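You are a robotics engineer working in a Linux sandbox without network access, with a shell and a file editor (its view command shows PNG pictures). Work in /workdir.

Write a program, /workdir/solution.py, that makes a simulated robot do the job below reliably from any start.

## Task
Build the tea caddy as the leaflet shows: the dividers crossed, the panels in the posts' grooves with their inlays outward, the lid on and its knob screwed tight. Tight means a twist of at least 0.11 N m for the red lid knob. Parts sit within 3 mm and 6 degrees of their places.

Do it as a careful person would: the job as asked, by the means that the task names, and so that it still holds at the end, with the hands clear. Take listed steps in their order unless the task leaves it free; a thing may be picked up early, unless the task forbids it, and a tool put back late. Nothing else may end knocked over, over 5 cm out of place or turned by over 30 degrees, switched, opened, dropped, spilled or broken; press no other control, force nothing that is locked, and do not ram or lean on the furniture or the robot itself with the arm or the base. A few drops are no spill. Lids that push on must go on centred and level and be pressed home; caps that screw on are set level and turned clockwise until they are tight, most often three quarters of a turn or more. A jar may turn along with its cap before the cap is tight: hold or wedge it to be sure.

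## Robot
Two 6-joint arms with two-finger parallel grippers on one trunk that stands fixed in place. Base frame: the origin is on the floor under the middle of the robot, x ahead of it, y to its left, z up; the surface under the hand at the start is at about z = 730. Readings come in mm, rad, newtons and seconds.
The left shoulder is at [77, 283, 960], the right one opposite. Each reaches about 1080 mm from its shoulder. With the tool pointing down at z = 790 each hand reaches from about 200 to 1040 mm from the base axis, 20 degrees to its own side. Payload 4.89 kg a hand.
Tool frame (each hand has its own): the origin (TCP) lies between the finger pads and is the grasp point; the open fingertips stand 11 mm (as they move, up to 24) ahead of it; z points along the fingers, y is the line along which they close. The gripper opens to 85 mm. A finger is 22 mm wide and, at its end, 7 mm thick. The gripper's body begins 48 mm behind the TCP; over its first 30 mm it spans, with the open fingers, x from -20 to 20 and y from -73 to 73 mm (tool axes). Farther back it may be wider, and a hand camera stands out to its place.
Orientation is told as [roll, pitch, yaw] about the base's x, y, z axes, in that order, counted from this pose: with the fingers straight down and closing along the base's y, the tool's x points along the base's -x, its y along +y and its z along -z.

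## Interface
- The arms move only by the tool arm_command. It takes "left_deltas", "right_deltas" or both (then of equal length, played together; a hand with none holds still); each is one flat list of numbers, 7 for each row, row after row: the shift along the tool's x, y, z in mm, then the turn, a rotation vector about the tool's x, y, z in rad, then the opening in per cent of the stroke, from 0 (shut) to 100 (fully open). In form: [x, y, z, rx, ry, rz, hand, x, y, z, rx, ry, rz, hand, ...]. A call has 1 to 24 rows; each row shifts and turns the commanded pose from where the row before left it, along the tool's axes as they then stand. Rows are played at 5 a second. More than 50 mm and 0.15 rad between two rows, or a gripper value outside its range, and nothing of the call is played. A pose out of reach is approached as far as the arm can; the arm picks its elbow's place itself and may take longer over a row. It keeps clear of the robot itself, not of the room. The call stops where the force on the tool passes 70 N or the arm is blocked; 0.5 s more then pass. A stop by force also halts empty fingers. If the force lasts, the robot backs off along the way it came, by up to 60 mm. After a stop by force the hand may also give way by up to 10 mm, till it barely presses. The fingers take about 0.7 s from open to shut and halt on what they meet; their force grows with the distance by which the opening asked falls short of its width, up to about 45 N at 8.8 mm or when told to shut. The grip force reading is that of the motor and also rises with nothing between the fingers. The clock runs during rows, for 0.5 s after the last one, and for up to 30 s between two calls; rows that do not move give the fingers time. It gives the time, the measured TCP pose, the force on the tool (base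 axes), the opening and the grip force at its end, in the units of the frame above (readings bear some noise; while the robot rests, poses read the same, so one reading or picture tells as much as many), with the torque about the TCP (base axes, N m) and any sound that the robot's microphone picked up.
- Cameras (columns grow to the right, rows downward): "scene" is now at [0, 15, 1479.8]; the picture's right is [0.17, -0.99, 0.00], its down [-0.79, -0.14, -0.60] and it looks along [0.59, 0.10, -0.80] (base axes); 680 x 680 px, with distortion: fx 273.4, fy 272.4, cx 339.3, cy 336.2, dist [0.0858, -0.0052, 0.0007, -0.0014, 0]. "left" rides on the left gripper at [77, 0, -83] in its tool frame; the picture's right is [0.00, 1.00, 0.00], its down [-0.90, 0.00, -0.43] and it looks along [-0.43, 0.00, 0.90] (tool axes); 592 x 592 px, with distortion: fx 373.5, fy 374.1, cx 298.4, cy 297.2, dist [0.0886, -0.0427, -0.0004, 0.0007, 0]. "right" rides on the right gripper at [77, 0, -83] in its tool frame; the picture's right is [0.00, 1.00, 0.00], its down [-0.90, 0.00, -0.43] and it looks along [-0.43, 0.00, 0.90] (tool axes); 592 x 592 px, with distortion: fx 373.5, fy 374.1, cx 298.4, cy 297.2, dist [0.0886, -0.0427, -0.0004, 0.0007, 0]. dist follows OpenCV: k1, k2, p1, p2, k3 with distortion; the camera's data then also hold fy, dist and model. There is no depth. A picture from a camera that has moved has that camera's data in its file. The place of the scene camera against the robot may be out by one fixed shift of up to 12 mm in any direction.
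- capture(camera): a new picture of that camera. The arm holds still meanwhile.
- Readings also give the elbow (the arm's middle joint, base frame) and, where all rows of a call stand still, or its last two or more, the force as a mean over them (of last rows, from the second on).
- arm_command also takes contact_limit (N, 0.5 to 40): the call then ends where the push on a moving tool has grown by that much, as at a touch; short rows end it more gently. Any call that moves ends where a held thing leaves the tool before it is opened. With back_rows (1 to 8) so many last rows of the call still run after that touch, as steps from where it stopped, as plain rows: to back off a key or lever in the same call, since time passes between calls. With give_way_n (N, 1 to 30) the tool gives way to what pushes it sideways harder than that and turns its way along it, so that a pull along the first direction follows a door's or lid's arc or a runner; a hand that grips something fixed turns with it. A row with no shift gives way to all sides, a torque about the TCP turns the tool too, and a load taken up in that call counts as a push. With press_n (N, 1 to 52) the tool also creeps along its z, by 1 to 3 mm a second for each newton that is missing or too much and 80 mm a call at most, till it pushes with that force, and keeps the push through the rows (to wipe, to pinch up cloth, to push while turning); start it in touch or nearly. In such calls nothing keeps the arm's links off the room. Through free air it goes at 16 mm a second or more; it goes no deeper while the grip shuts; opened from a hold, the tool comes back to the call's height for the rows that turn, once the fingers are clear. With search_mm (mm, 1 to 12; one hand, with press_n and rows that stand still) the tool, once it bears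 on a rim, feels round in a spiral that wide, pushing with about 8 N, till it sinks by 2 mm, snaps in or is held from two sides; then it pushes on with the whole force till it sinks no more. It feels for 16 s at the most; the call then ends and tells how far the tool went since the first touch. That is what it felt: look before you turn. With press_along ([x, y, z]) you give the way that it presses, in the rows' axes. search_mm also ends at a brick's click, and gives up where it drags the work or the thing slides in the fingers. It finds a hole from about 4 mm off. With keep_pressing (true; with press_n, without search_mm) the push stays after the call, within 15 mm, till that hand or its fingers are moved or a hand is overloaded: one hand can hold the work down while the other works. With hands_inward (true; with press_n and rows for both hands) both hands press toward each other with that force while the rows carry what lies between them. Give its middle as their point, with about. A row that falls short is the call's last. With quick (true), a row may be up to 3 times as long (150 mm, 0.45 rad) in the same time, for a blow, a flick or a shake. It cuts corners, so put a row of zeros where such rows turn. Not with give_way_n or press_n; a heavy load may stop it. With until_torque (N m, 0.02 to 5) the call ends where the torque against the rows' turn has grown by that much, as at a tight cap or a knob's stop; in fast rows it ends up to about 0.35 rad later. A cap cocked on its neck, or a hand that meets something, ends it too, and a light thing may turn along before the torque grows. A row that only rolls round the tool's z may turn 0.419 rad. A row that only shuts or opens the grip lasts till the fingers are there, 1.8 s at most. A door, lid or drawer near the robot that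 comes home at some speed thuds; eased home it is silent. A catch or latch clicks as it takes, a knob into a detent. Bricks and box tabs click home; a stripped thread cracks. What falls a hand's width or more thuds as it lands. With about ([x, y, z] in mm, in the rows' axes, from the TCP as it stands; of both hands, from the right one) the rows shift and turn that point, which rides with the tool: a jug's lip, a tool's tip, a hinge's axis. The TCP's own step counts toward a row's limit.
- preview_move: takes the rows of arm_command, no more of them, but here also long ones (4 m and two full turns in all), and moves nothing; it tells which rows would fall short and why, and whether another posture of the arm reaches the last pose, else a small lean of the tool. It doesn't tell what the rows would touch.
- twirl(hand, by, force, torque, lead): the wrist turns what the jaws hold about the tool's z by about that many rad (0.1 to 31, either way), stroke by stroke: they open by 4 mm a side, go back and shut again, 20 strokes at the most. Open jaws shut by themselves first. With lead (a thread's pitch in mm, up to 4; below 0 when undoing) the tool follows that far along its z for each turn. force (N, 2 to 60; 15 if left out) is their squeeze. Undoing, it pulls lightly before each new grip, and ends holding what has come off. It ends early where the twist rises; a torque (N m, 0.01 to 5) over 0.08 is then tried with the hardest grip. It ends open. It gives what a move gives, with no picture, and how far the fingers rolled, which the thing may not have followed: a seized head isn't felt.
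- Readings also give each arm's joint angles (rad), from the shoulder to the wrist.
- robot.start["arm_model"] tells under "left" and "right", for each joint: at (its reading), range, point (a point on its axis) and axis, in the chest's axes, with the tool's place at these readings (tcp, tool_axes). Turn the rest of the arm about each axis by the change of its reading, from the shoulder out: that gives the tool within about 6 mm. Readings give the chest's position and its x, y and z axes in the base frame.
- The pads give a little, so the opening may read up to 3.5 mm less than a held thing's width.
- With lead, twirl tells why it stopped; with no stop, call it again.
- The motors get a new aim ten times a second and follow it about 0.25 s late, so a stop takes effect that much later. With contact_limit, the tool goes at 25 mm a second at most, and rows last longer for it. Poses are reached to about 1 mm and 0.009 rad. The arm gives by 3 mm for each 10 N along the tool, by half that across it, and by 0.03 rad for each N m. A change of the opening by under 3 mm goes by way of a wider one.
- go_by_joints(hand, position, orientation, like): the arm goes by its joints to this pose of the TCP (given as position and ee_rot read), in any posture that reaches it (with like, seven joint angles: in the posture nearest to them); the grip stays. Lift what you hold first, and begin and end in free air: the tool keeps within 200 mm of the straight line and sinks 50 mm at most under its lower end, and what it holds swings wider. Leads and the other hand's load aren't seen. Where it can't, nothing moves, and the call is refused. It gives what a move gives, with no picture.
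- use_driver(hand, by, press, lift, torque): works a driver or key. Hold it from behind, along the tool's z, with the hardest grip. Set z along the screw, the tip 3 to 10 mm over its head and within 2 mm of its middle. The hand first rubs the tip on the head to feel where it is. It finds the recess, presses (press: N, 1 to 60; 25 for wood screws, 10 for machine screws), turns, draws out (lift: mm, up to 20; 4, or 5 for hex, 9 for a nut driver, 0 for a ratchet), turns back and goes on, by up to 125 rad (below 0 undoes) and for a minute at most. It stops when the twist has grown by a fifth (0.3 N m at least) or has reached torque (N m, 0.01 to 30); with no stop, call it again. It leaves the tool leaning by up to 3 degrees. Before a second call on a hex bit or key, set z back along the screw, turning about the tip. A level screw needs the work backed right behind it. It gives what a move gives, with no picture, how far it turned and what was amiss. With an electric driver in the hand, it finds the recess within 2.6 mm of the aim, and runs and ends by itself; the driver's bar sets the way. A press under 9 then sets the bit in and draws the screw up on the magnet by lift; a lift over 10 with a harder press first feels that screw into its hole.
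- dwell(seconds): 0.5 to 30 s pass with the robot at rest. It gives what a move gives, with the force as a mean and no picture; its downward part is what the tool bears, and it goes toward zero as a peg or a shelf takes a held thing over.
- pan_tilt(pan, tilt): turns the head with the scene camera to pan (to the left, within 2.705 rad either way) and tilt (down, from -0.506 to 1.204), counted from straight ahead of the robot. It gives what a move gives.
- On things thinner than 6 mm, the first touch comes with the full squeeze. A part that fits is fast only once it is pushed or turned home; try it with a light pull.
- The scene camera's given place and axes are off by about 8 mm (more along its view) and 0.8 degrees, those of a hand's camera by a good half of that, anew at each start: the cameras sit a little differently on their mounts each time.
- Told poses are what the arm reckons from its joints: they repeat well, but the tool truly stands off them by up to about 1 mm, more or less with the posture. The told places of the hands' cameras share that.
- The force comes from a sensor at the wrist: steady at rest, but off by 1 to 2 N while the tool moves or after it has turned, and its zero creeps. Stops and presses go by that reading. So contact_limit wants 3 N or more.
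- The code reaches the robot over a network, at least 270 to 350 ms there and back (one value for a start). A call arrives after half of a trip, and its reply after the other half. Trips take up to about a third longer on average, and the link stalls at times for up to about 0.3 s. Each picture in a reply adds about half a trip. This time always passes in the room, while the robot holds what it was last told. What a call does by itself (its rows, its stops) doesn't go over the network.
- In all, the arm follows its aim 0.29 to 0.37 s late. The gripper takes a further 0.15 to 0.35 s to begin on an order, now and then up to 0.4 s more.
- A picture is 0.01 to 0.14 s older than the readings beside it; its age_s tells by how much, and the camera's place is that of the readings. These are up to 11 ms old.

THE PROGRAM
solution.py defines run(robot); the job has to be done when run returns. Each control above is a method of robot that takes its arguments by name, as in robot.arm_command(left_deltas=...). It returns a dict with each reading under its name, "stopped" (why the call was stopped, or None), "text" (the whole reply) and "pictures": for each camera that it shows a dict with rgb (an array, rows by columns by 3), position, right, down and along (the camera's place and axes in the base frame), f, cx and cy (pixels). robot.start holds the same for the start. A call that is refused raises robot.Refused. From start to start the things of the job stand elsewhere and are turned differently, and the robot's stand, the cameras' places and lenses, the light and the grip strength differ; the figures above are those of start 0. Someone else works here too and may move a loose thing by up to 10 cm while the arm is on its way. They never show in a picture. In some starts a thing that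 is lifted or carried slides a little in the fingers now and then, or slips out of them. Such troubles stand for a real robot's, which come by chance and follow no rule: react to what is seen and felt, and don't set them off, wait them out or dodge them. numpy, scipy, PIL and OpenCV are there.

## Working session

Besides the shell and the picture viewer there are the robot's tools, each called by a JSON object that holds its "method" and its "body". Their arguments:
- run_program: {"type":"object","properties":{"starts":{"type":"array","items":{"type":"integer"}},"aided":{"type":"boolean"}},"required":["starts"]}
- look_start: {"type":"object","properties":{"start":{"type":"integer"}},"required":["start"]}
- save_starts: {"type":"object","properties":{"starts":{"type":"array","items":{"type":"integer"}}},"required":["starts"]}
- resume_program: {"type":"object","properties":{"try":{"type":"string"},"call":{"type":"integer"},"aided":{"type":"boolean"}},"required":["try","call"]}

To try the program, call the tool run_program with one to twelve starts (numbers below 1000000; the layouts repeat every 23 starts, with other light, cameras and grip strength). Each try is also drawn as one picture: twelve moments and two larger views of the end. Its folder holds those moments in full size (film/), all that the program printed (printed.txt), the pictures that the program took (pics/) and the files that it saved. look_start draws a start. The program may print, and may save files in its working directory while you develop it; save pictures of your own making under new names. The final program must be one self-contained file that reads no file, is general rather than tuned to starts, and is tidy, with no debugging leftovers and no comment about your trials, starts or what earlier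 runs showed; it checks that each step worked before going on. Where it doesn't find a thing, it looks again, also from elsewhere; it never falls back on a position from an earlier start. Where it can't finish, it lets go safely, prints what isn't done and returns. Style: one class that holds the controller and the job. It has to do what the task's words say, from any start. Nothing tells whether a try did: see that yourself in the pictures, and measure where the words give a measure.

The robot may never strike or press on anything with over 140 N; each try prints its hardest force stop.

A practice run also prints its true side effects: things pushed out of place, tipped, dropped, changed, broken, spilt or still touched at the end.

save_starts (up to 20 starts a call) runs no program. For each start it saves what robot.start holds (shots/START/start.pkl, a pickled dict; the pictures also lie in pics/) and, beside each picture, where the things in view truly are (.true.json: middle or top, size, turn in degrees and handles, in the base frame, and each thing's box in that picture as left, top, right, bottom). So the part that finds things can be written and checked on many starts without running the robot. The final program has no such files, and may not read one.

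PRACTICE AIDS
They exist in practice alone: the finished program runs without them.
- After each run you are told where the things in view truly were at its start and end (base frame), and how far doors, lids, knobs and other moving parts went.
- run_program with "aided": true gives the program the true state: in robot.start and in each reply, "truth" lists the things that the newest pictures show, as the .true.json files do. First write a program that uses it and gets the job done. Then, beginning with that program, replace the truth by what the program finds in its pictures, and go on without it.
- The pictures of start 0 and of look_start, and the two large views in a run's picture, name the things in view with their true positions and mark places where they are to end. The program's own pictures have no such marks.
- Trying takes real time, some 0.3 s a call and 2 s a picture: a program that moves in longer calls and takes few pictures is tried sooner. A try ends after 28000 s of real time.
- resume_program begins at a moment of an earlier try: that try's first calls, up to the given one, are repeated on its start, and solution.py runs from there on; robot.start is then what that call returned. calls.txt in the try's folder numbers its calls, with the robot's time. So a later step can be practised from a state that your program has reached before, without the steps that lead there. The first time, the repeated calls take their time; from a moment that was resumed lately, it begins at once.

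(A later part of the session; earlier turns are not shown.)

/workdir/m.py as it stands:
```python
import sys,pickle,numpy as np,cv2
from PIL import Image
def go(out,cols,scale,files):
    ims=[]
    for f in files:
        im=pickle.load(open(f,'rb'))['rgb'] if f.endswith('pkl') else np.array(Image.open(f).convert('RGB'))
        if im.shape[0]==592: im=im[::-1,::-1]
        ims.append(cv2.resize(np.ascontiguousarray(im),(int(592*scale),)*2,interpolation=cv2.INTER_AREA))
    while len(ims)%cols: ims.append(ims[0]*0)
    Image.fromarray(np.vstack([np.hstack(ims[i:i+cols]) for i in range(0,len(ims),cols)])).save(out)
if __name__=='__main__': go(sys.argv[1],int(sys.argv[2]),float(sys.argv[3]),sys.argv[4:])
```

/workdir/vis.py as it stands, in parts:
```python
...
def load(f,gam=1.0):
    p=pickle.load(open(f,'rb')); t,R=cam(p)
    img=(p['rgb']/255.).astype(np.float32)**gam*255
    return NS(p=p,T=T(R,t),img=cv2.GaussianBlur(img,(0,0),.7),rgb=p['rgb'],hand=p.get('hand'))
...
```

View /workdir/m1.png

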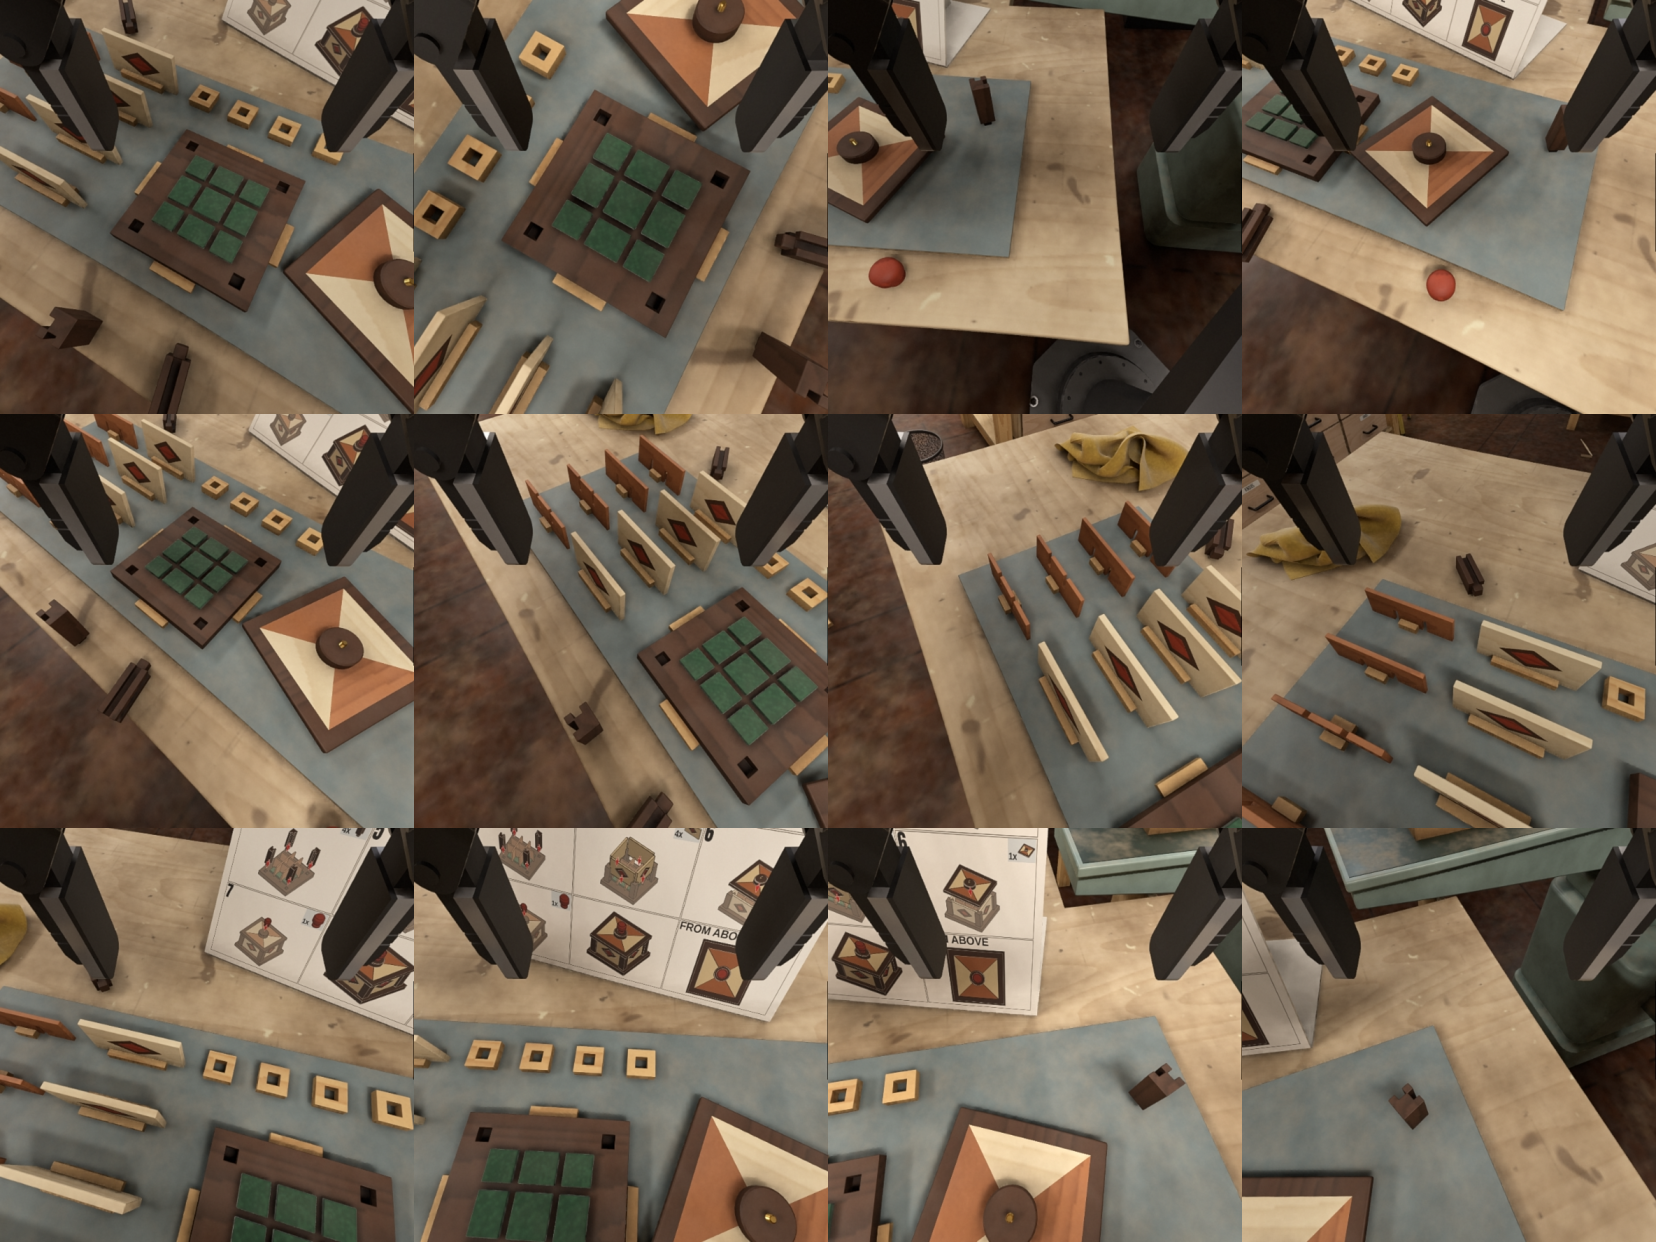

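View /workdir/m2.png

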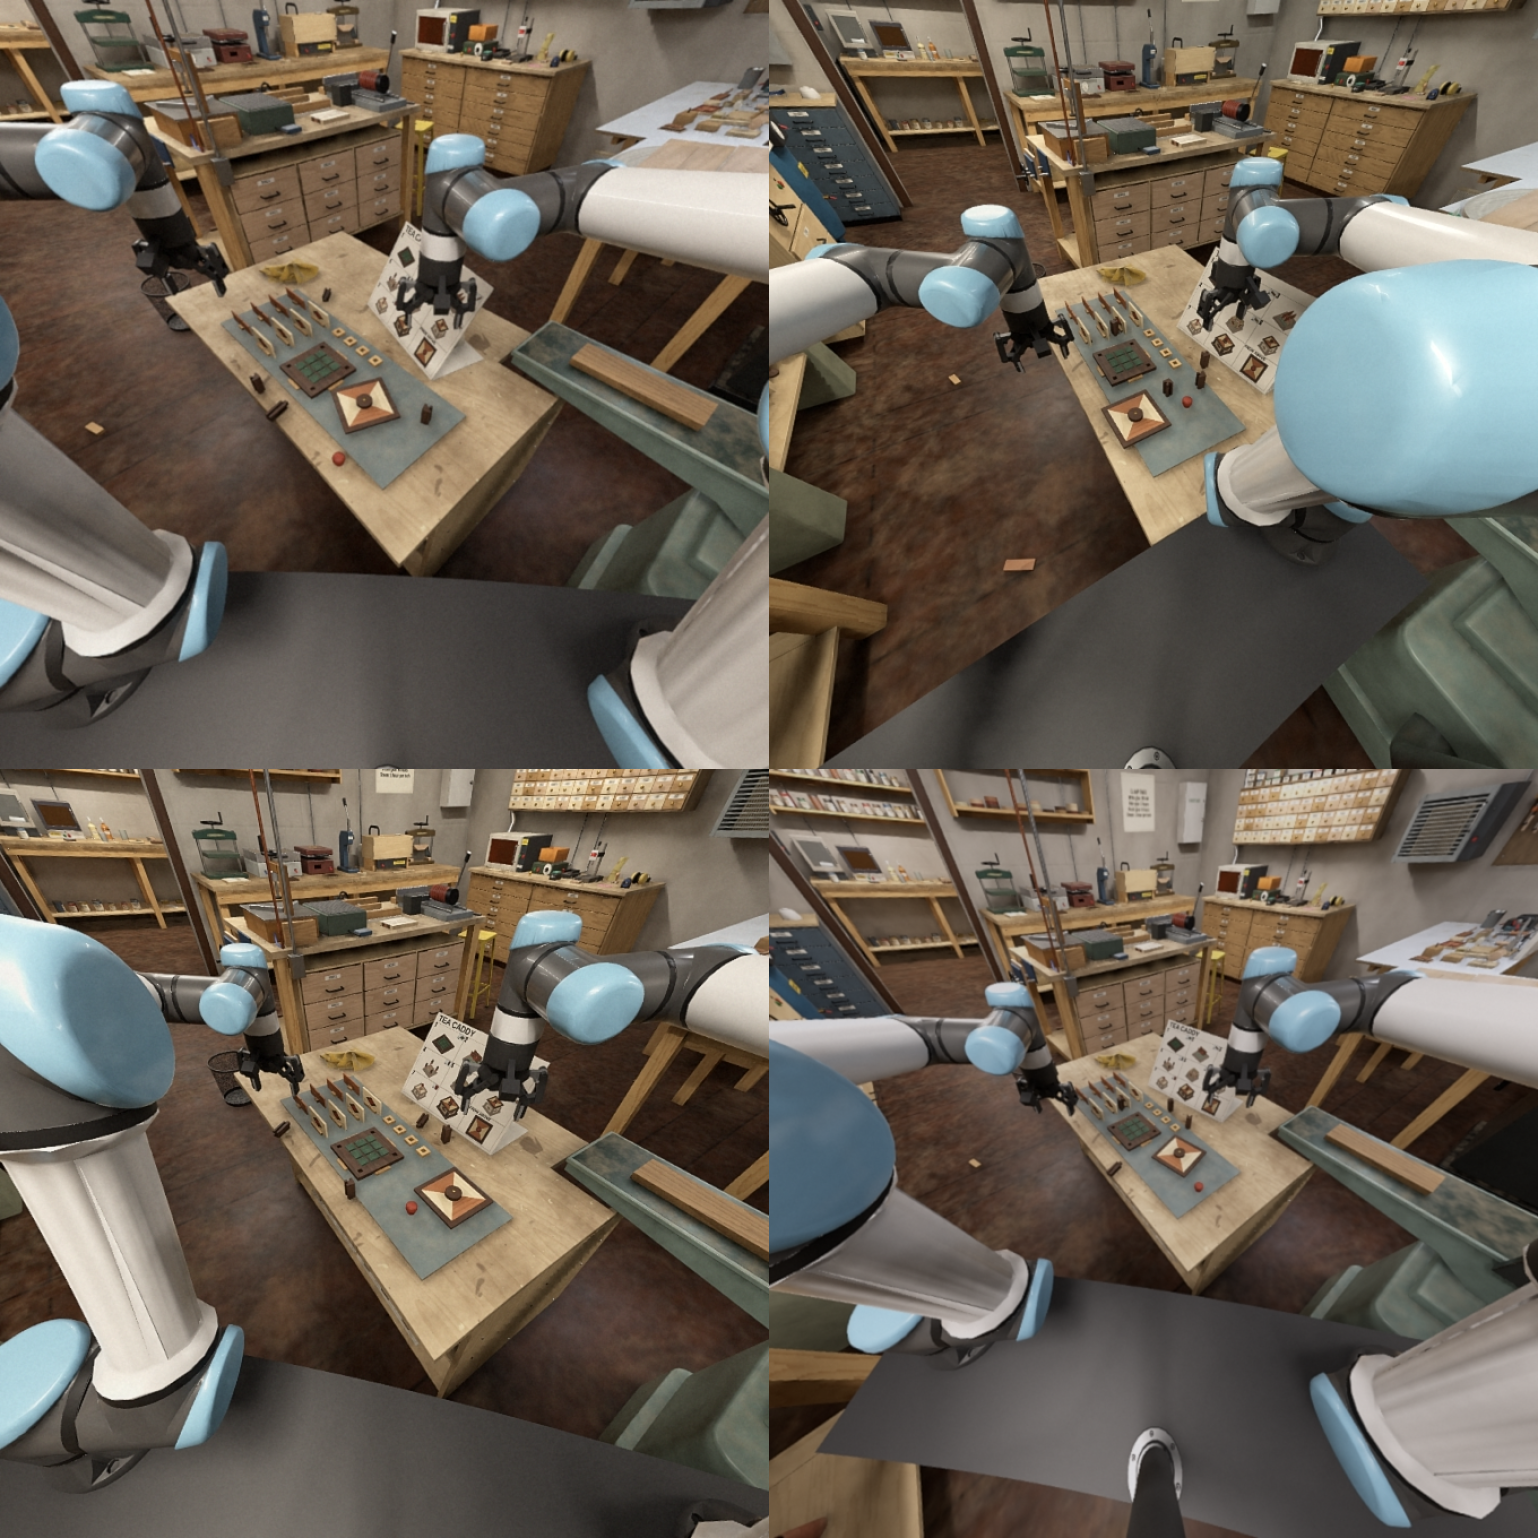

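```bash
cd /workdir; python3 - <<'E'
import pickle,numpy as np
s=pickle.load(open('runs/011_start21/start.pkl','rb'))
print(s.keys()); 
for t in s['truth']: print(t)
print({k:(v if k!='rgb' else v.shape) for k,v in s['pictures']['left'].items()})
print(s['arm_model']['left'])
E
cat runs/011_start2/log.txt | tail -22 | cut -c1-600
```

```text
dict_keys(['stopped', 'text', 'time', 'left_position', 'left_ee_rot', 'left_force', 'left_wrist_torque', 'left_finger_gap', 'left_gripper_force', 'left_joint angles', 'left_elbow', 'right_position', 'right_ee_rot', 'right_force', 'right_wrist_torque', 'right_finger_gap', 'right_gripper_force', 'right_joint angles', 'right_elbow', 'chest position', 'chest axes', 'head pan, tilt', 'truth', 'pictures', 'arm_model'])
{'name': 'grooved corner post', 'centre': [1080.0, 262.0, 741.0], 'size': [22.0, 22.0, 66.0], 'yaw': 58.0, 'tilt': 90, 'foot_top_z': [730.0, 752.0]}
{'name': 'inlaid side panel', 'centre': [788.0, 407.0, 767.0], 'size': [109.0, 7.0, 56.0], 'yaw': -135.0, 'tilt': 0, 'foot_top_z': [739.0, 795.0]}
{'name': 'slotted divider', 'centre': [887.0, 506.0, 759.0], 'size': [111.0, 5.0, 40.0], 'yaw': -135.0, 'tilt': 0, 'foot_top_z': [739.0, 779.0]}
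{'name': 'grooved corner post', 'centre': [553.0, 312.0, 741.0], 'size': [22.0, 22.0, 66.0], 'yaw': -122.0, 'tilt': 90, 'foot_top_z': [730.0, 752.0]}
{'name': 'inlaid side panel', 'centre': [837.0, 358.0, 767.0], 'size': [109.0, 7.0, 56.0], 'yaw': -135.0, 'tilt': 0, 'foot_top_z': [739.0, 795.0]}
{'name': 'slotted divider', 'centre': [936.0, 457.0, 759.0], 'size': [111.0, 5.0, 40.0], 'yaw': -135.0, 'tilt': 0, 'foot_top_z': [739.0, 779.0]}
{'name': 'grooved corner post', 'centre': [622.0, 378.0, 763.0], 'size': [22.0, 22.0, 66.0], 'yaw': 48.0, 'tilt': 0, 'foot_top_z': [730.0, 796.0]}
{'name': 'inlaid side panel', 'centre': [885.0, 310.0, 767.0], 'size': [109.0, 7.0, 56.0], 'yaw': -135.0, 'tilt': 0, 'foot_top_z': [739.0, 795.0]}
{'name': 'slotted divider', 'centre': [984.0, 409.0, 759.0], 'size': [111.0, 5.0, 40.0], 'yaw': -135.0, 'tilt': 180, 'foot_top_z': [739.0, 779.0]}
{'name': 'grooved corner post', 'centre': [526.0, -78.0, 772.0], 'size': [22.0, 22.0, 66.0], 'yaw': -112.0, 'tilt': 0, 'foot_top_z': [739.0, 805.0]}
{'name': 'inlaid side panel', 'centre': [933.0, 262.0, 767.0], 'size': [109.0, 7.0, 56.0], 'yaw': -135.0, 'tilt': 0, 'foot_top_z': [739.0, 795.0]}
{'name': 'slotted divider', 'centre': [1032.0, 361.0, 759.0], 'size': [111.0, 5.0, 40.0], 'yaw': -135.0, 'tilt': 180, 'foot_top_z': [739.0, 779.0]}
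{'name': 'veneered caddy lid', 'centre': [576.0, 83.0, 756.0], 'size': [150.0, 150.0, 35.0], 'yaw': 113.0, 'tilt': 0, 'foot_top_z': [739.0, 774.0]}
{'name': 'red lid knob', 'centre': [410.0, 132.0, 745.0], 'size': [30.0, 30.0, 30.0], 'yaw': -87.0, 'tilt': 0, 'foot_top_z': [730.0, 760.0]}
{'name': 'caddy base', 'centre': [704.0, 230.0, 749.0], 'size': [160.0, 160.0, 21.0], 'yaw': -135.0, 'tilt': 0, 'foot_top_z': [739.0, 760.0]}
{'name': 'caddy leaflet', 'centre': [909.0, -78.0, 863.0], 'size': [420.0, 193.0, 265.0], 'yaw': -150.0, 'tilt': 0, 'foot_top_z': [730.0, 995.0]}
{'position': array([ 518.7,  403.1, 1162.4]), 'right': array([ 6.e-04,  1.e+00, -1.e-04]), 'down': array([ 9.022e-01, -5.000e-04,  4.312e-01]), 'along': array([ 4.312e-01, -3.000e-04, -9.022e-01]), 'f': 373.5, 'cx': 298.4, 'cy': 297.2, 'fy': 374.1, 'dist': array([ 0.0886, -0.0427, -0.0004,  0.0007,  0.    ]), 'model': 'radial', 'age_s': 0.113, 'rgb': (592, 592, 3)}
{'at': [-0.22026, 0.07645, 0.0, 1.65475, 1.73084, 1.5708, -0.22009], 'range': [[-2.96706, 2.96706], [-1.65806, 1.95477], [0.0, 0.0], [0.03491, 2.86234], [-1.15192, 4.76475], [-2.96706, 2.96706], [-3.05433, 3.05433]], 'point': [[60.0, 420.0, 0.0], [90.1, 285.3, 0.0], [90.1, 285.3, 0.0], [93.2, 420.3, 423.8], [470.8, 504.8, 361.2], [498.6, 380.8, 361.2], [596.1, 402.7, 261.1]], 'axis': [[0.0, 0.0, -1.0], [-0.2184, 0.9759, 0.0], [0.0, 0.0, 0.0], [-0.2184, 0.9759, 0.0], [0.2184, -0.9759, 0.0], [0.9759, 0.2184, -0.0003], [0.0003, 0.0001, 1.0]], 'slides': [False, False, False, False, False, False, False], 'tcp': [596.1, 402.7, 119.1], 'tool_axes': [[-1.0, -0.0001, 0.0003], [-0.0001, 1.0, -0.0001], [-0.0003, -0.0001, -1.0]]}
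sur3 [-0.7  0.2  0.2] d 583 None
sur4 [-0.   0.4  0.7] d 698 None
sur5 [-0.3 -0.3 -0.9] d 787 None
sur6 [0.7 0.2 1.1] d 774 None
sur7 [-0.4  0.8 -0.2] d 709 None
sur8 [-0.2  0.7  0.3] d 676 None
sur9 [-0.3 -1.2  0.1] d 660 None
    [([651.0, 23.0, 756.0], 50.0, 0), ([465.0, -81.0, 754.0], -62.0, 0)]
grip 62.2 [464.9, -80.8, 773.1] [-0.005, -0.002, -0.888] F [0.0, -0.3, 0.0] T [0.05, -0.01, 0.0] gap 29.3 None ["left joints allow a turn about the tool's z of: [2.793, -3.142]"]
    [([651.0, 23.0, 756.0], 50.0, 0), ([650.0, 22.0, 861.0], -62.0, 0)]
    [([651.0, 23.0, 756.0], 50.0, 0), ([651.0, 22.0, 792.0], -62.0, 0)]
down (stud top 807.5) 73.0 [650.7, 22.6, 805.1] [-0.005, 0.003, -0.897] F [0.4, 0.0, 0.7] T [-0.03, 0.03, 0.0] gap 29.3 stopped in row 9 (left hand): the force on the tool changed by as much as was asked; the commanded pose now lies on the row's line, as far along as the tool got ["left joints allow a turn about the tool's z of: [2.443, -3.491]"]
    [([651.0, 22.0, 756.0], 50.0, 0), ([651.0, 22.0, 786.0], -62.0, 0)]
mode 1
turn 76.4 [651.0, 22.3, 804.7] [-0.007, -0.002, 2.984] F [-2.5, 2.0, 5.7] T [-0.22, -0.17, 0.0] gap 29.3 None ["left joints allow a turn about the tool's z of: [0.175, -5.934]"]
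twirl 129.7 [650.9, 22.2, 804.6] [-0.002, 0.012, -2.728] F [-1.4, 2.3, 1.1] T [-0.34, -0.17, -0.03] gap 44.4 None ['fingers rolled: 12.008', 'strokes: 5']
    [([651.0, 22.0, 756.0], 50.0, 0), ([651.0, 22.0, 784.0], -167.0, 0)]
twirl 192.6 [651.5, 23.5, 804.4] [0.017, -0.007, -0.137] F [2.6, -1.0, -1.0] T [0.15, 0.34, 0.02] gap 44.4 the twist at the wrist rose to the torque asked for ['fingers rolled: 10.751', 'strokes: 6']
    [([649.0, 24.0, 756.0], 52.0, 0), ([649.0, 24.0, 782.0], -61.0, 0)]
twirl 208.2 [650.9, 23.1, 804.4] [0.016, 0.01, -0.86] F [0.8, 0.1, -0.1] T [-0.01, 0.13, -0.01] gap 44.4 the twist at the wrist rose to the torque asked for ['fingers rolled: 0.524', 'strokes: 2']
    [([648.0, 25.0, 756.0], 12.0, 0), ([648.0, 25.0, 782.0], -101.0, 0)]
    [([648.0, 25.0, 756.0], 12.0, 0), ([648.0, 25.0, 782.0], -101.0, 0)]
```

```bash
cd /workdir; ls runs/009_start4/*.pkl | tr '\n' ' '; python3 m.py m1.png 4 0.7 runs/009_start4/{d0_held,d0_hover,d0_after,d2_hover,p0_hover,p1_after,w0_hover,w1_hover}.pkl runs/011_start2/k{0,1,2,5}.pkl
```

```text
runs/009_start4/d0_after.pkl runs/009_start4/d0_held.pkl runs/009_start4/d0_hover.pkl runs/009_start4/d1_after.pkl runs/009_start4/d1_held.pkl runs/009_start4/d1_hover.pkl runs/009_start4/d2_after.pkl runs/009_start4/d2_held.pkl runs/009_start4/d2_hover.pkl runs/009_start4/d3_after.pkl runs/009_start4/d3_held.pkl runs/009_start4/d3_hover.pkl runs/009_start4/end.pkl runs/009_start4/knob_held.pkl runs/009_start4/knob_hover.pkl runs/009_start4/lid_after.pkl runs/009_start4/lid_held.pkl runs/009_start4/lid_hover.pkl runs/009_start4/p0_after.pkl runs/009_start4/p0_held.pkl runs/009_start4/p0_hover.pkl runs/009_start4/p1_after.pkl runs/009_start4/p1_held.pkl runs/009_start4/p1_hover.pkl runs/009_start4/p2_after.pkl runs/009_start4/p2_held.pkl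 runs/009_start4/p2_hover.pkl runs/009_start4/p3_after.pkl runs/009_start4/p3_held.pkl runs/009_start4/p3_hover.pkl runs/009_start4/sc.pkl runs/009_start4/w0_after.pkl runs/009_start4/w0_held.pkl runs/009_start4/w0_hover.pkl runs/009_start4/w1_after.pkl runs/009_start4/w1_held.pkl runs/009_start4/w1_hover.pkl runs/009_start4/w2_after.pkl runs/009_start4/w2_held.pkl runs/009_start4/w2_hover.pkl runs/009_start4/w3_after.pkl runs/009_start4/w3_held.pkl runs/009_start4/w3_hover.pkl 
```

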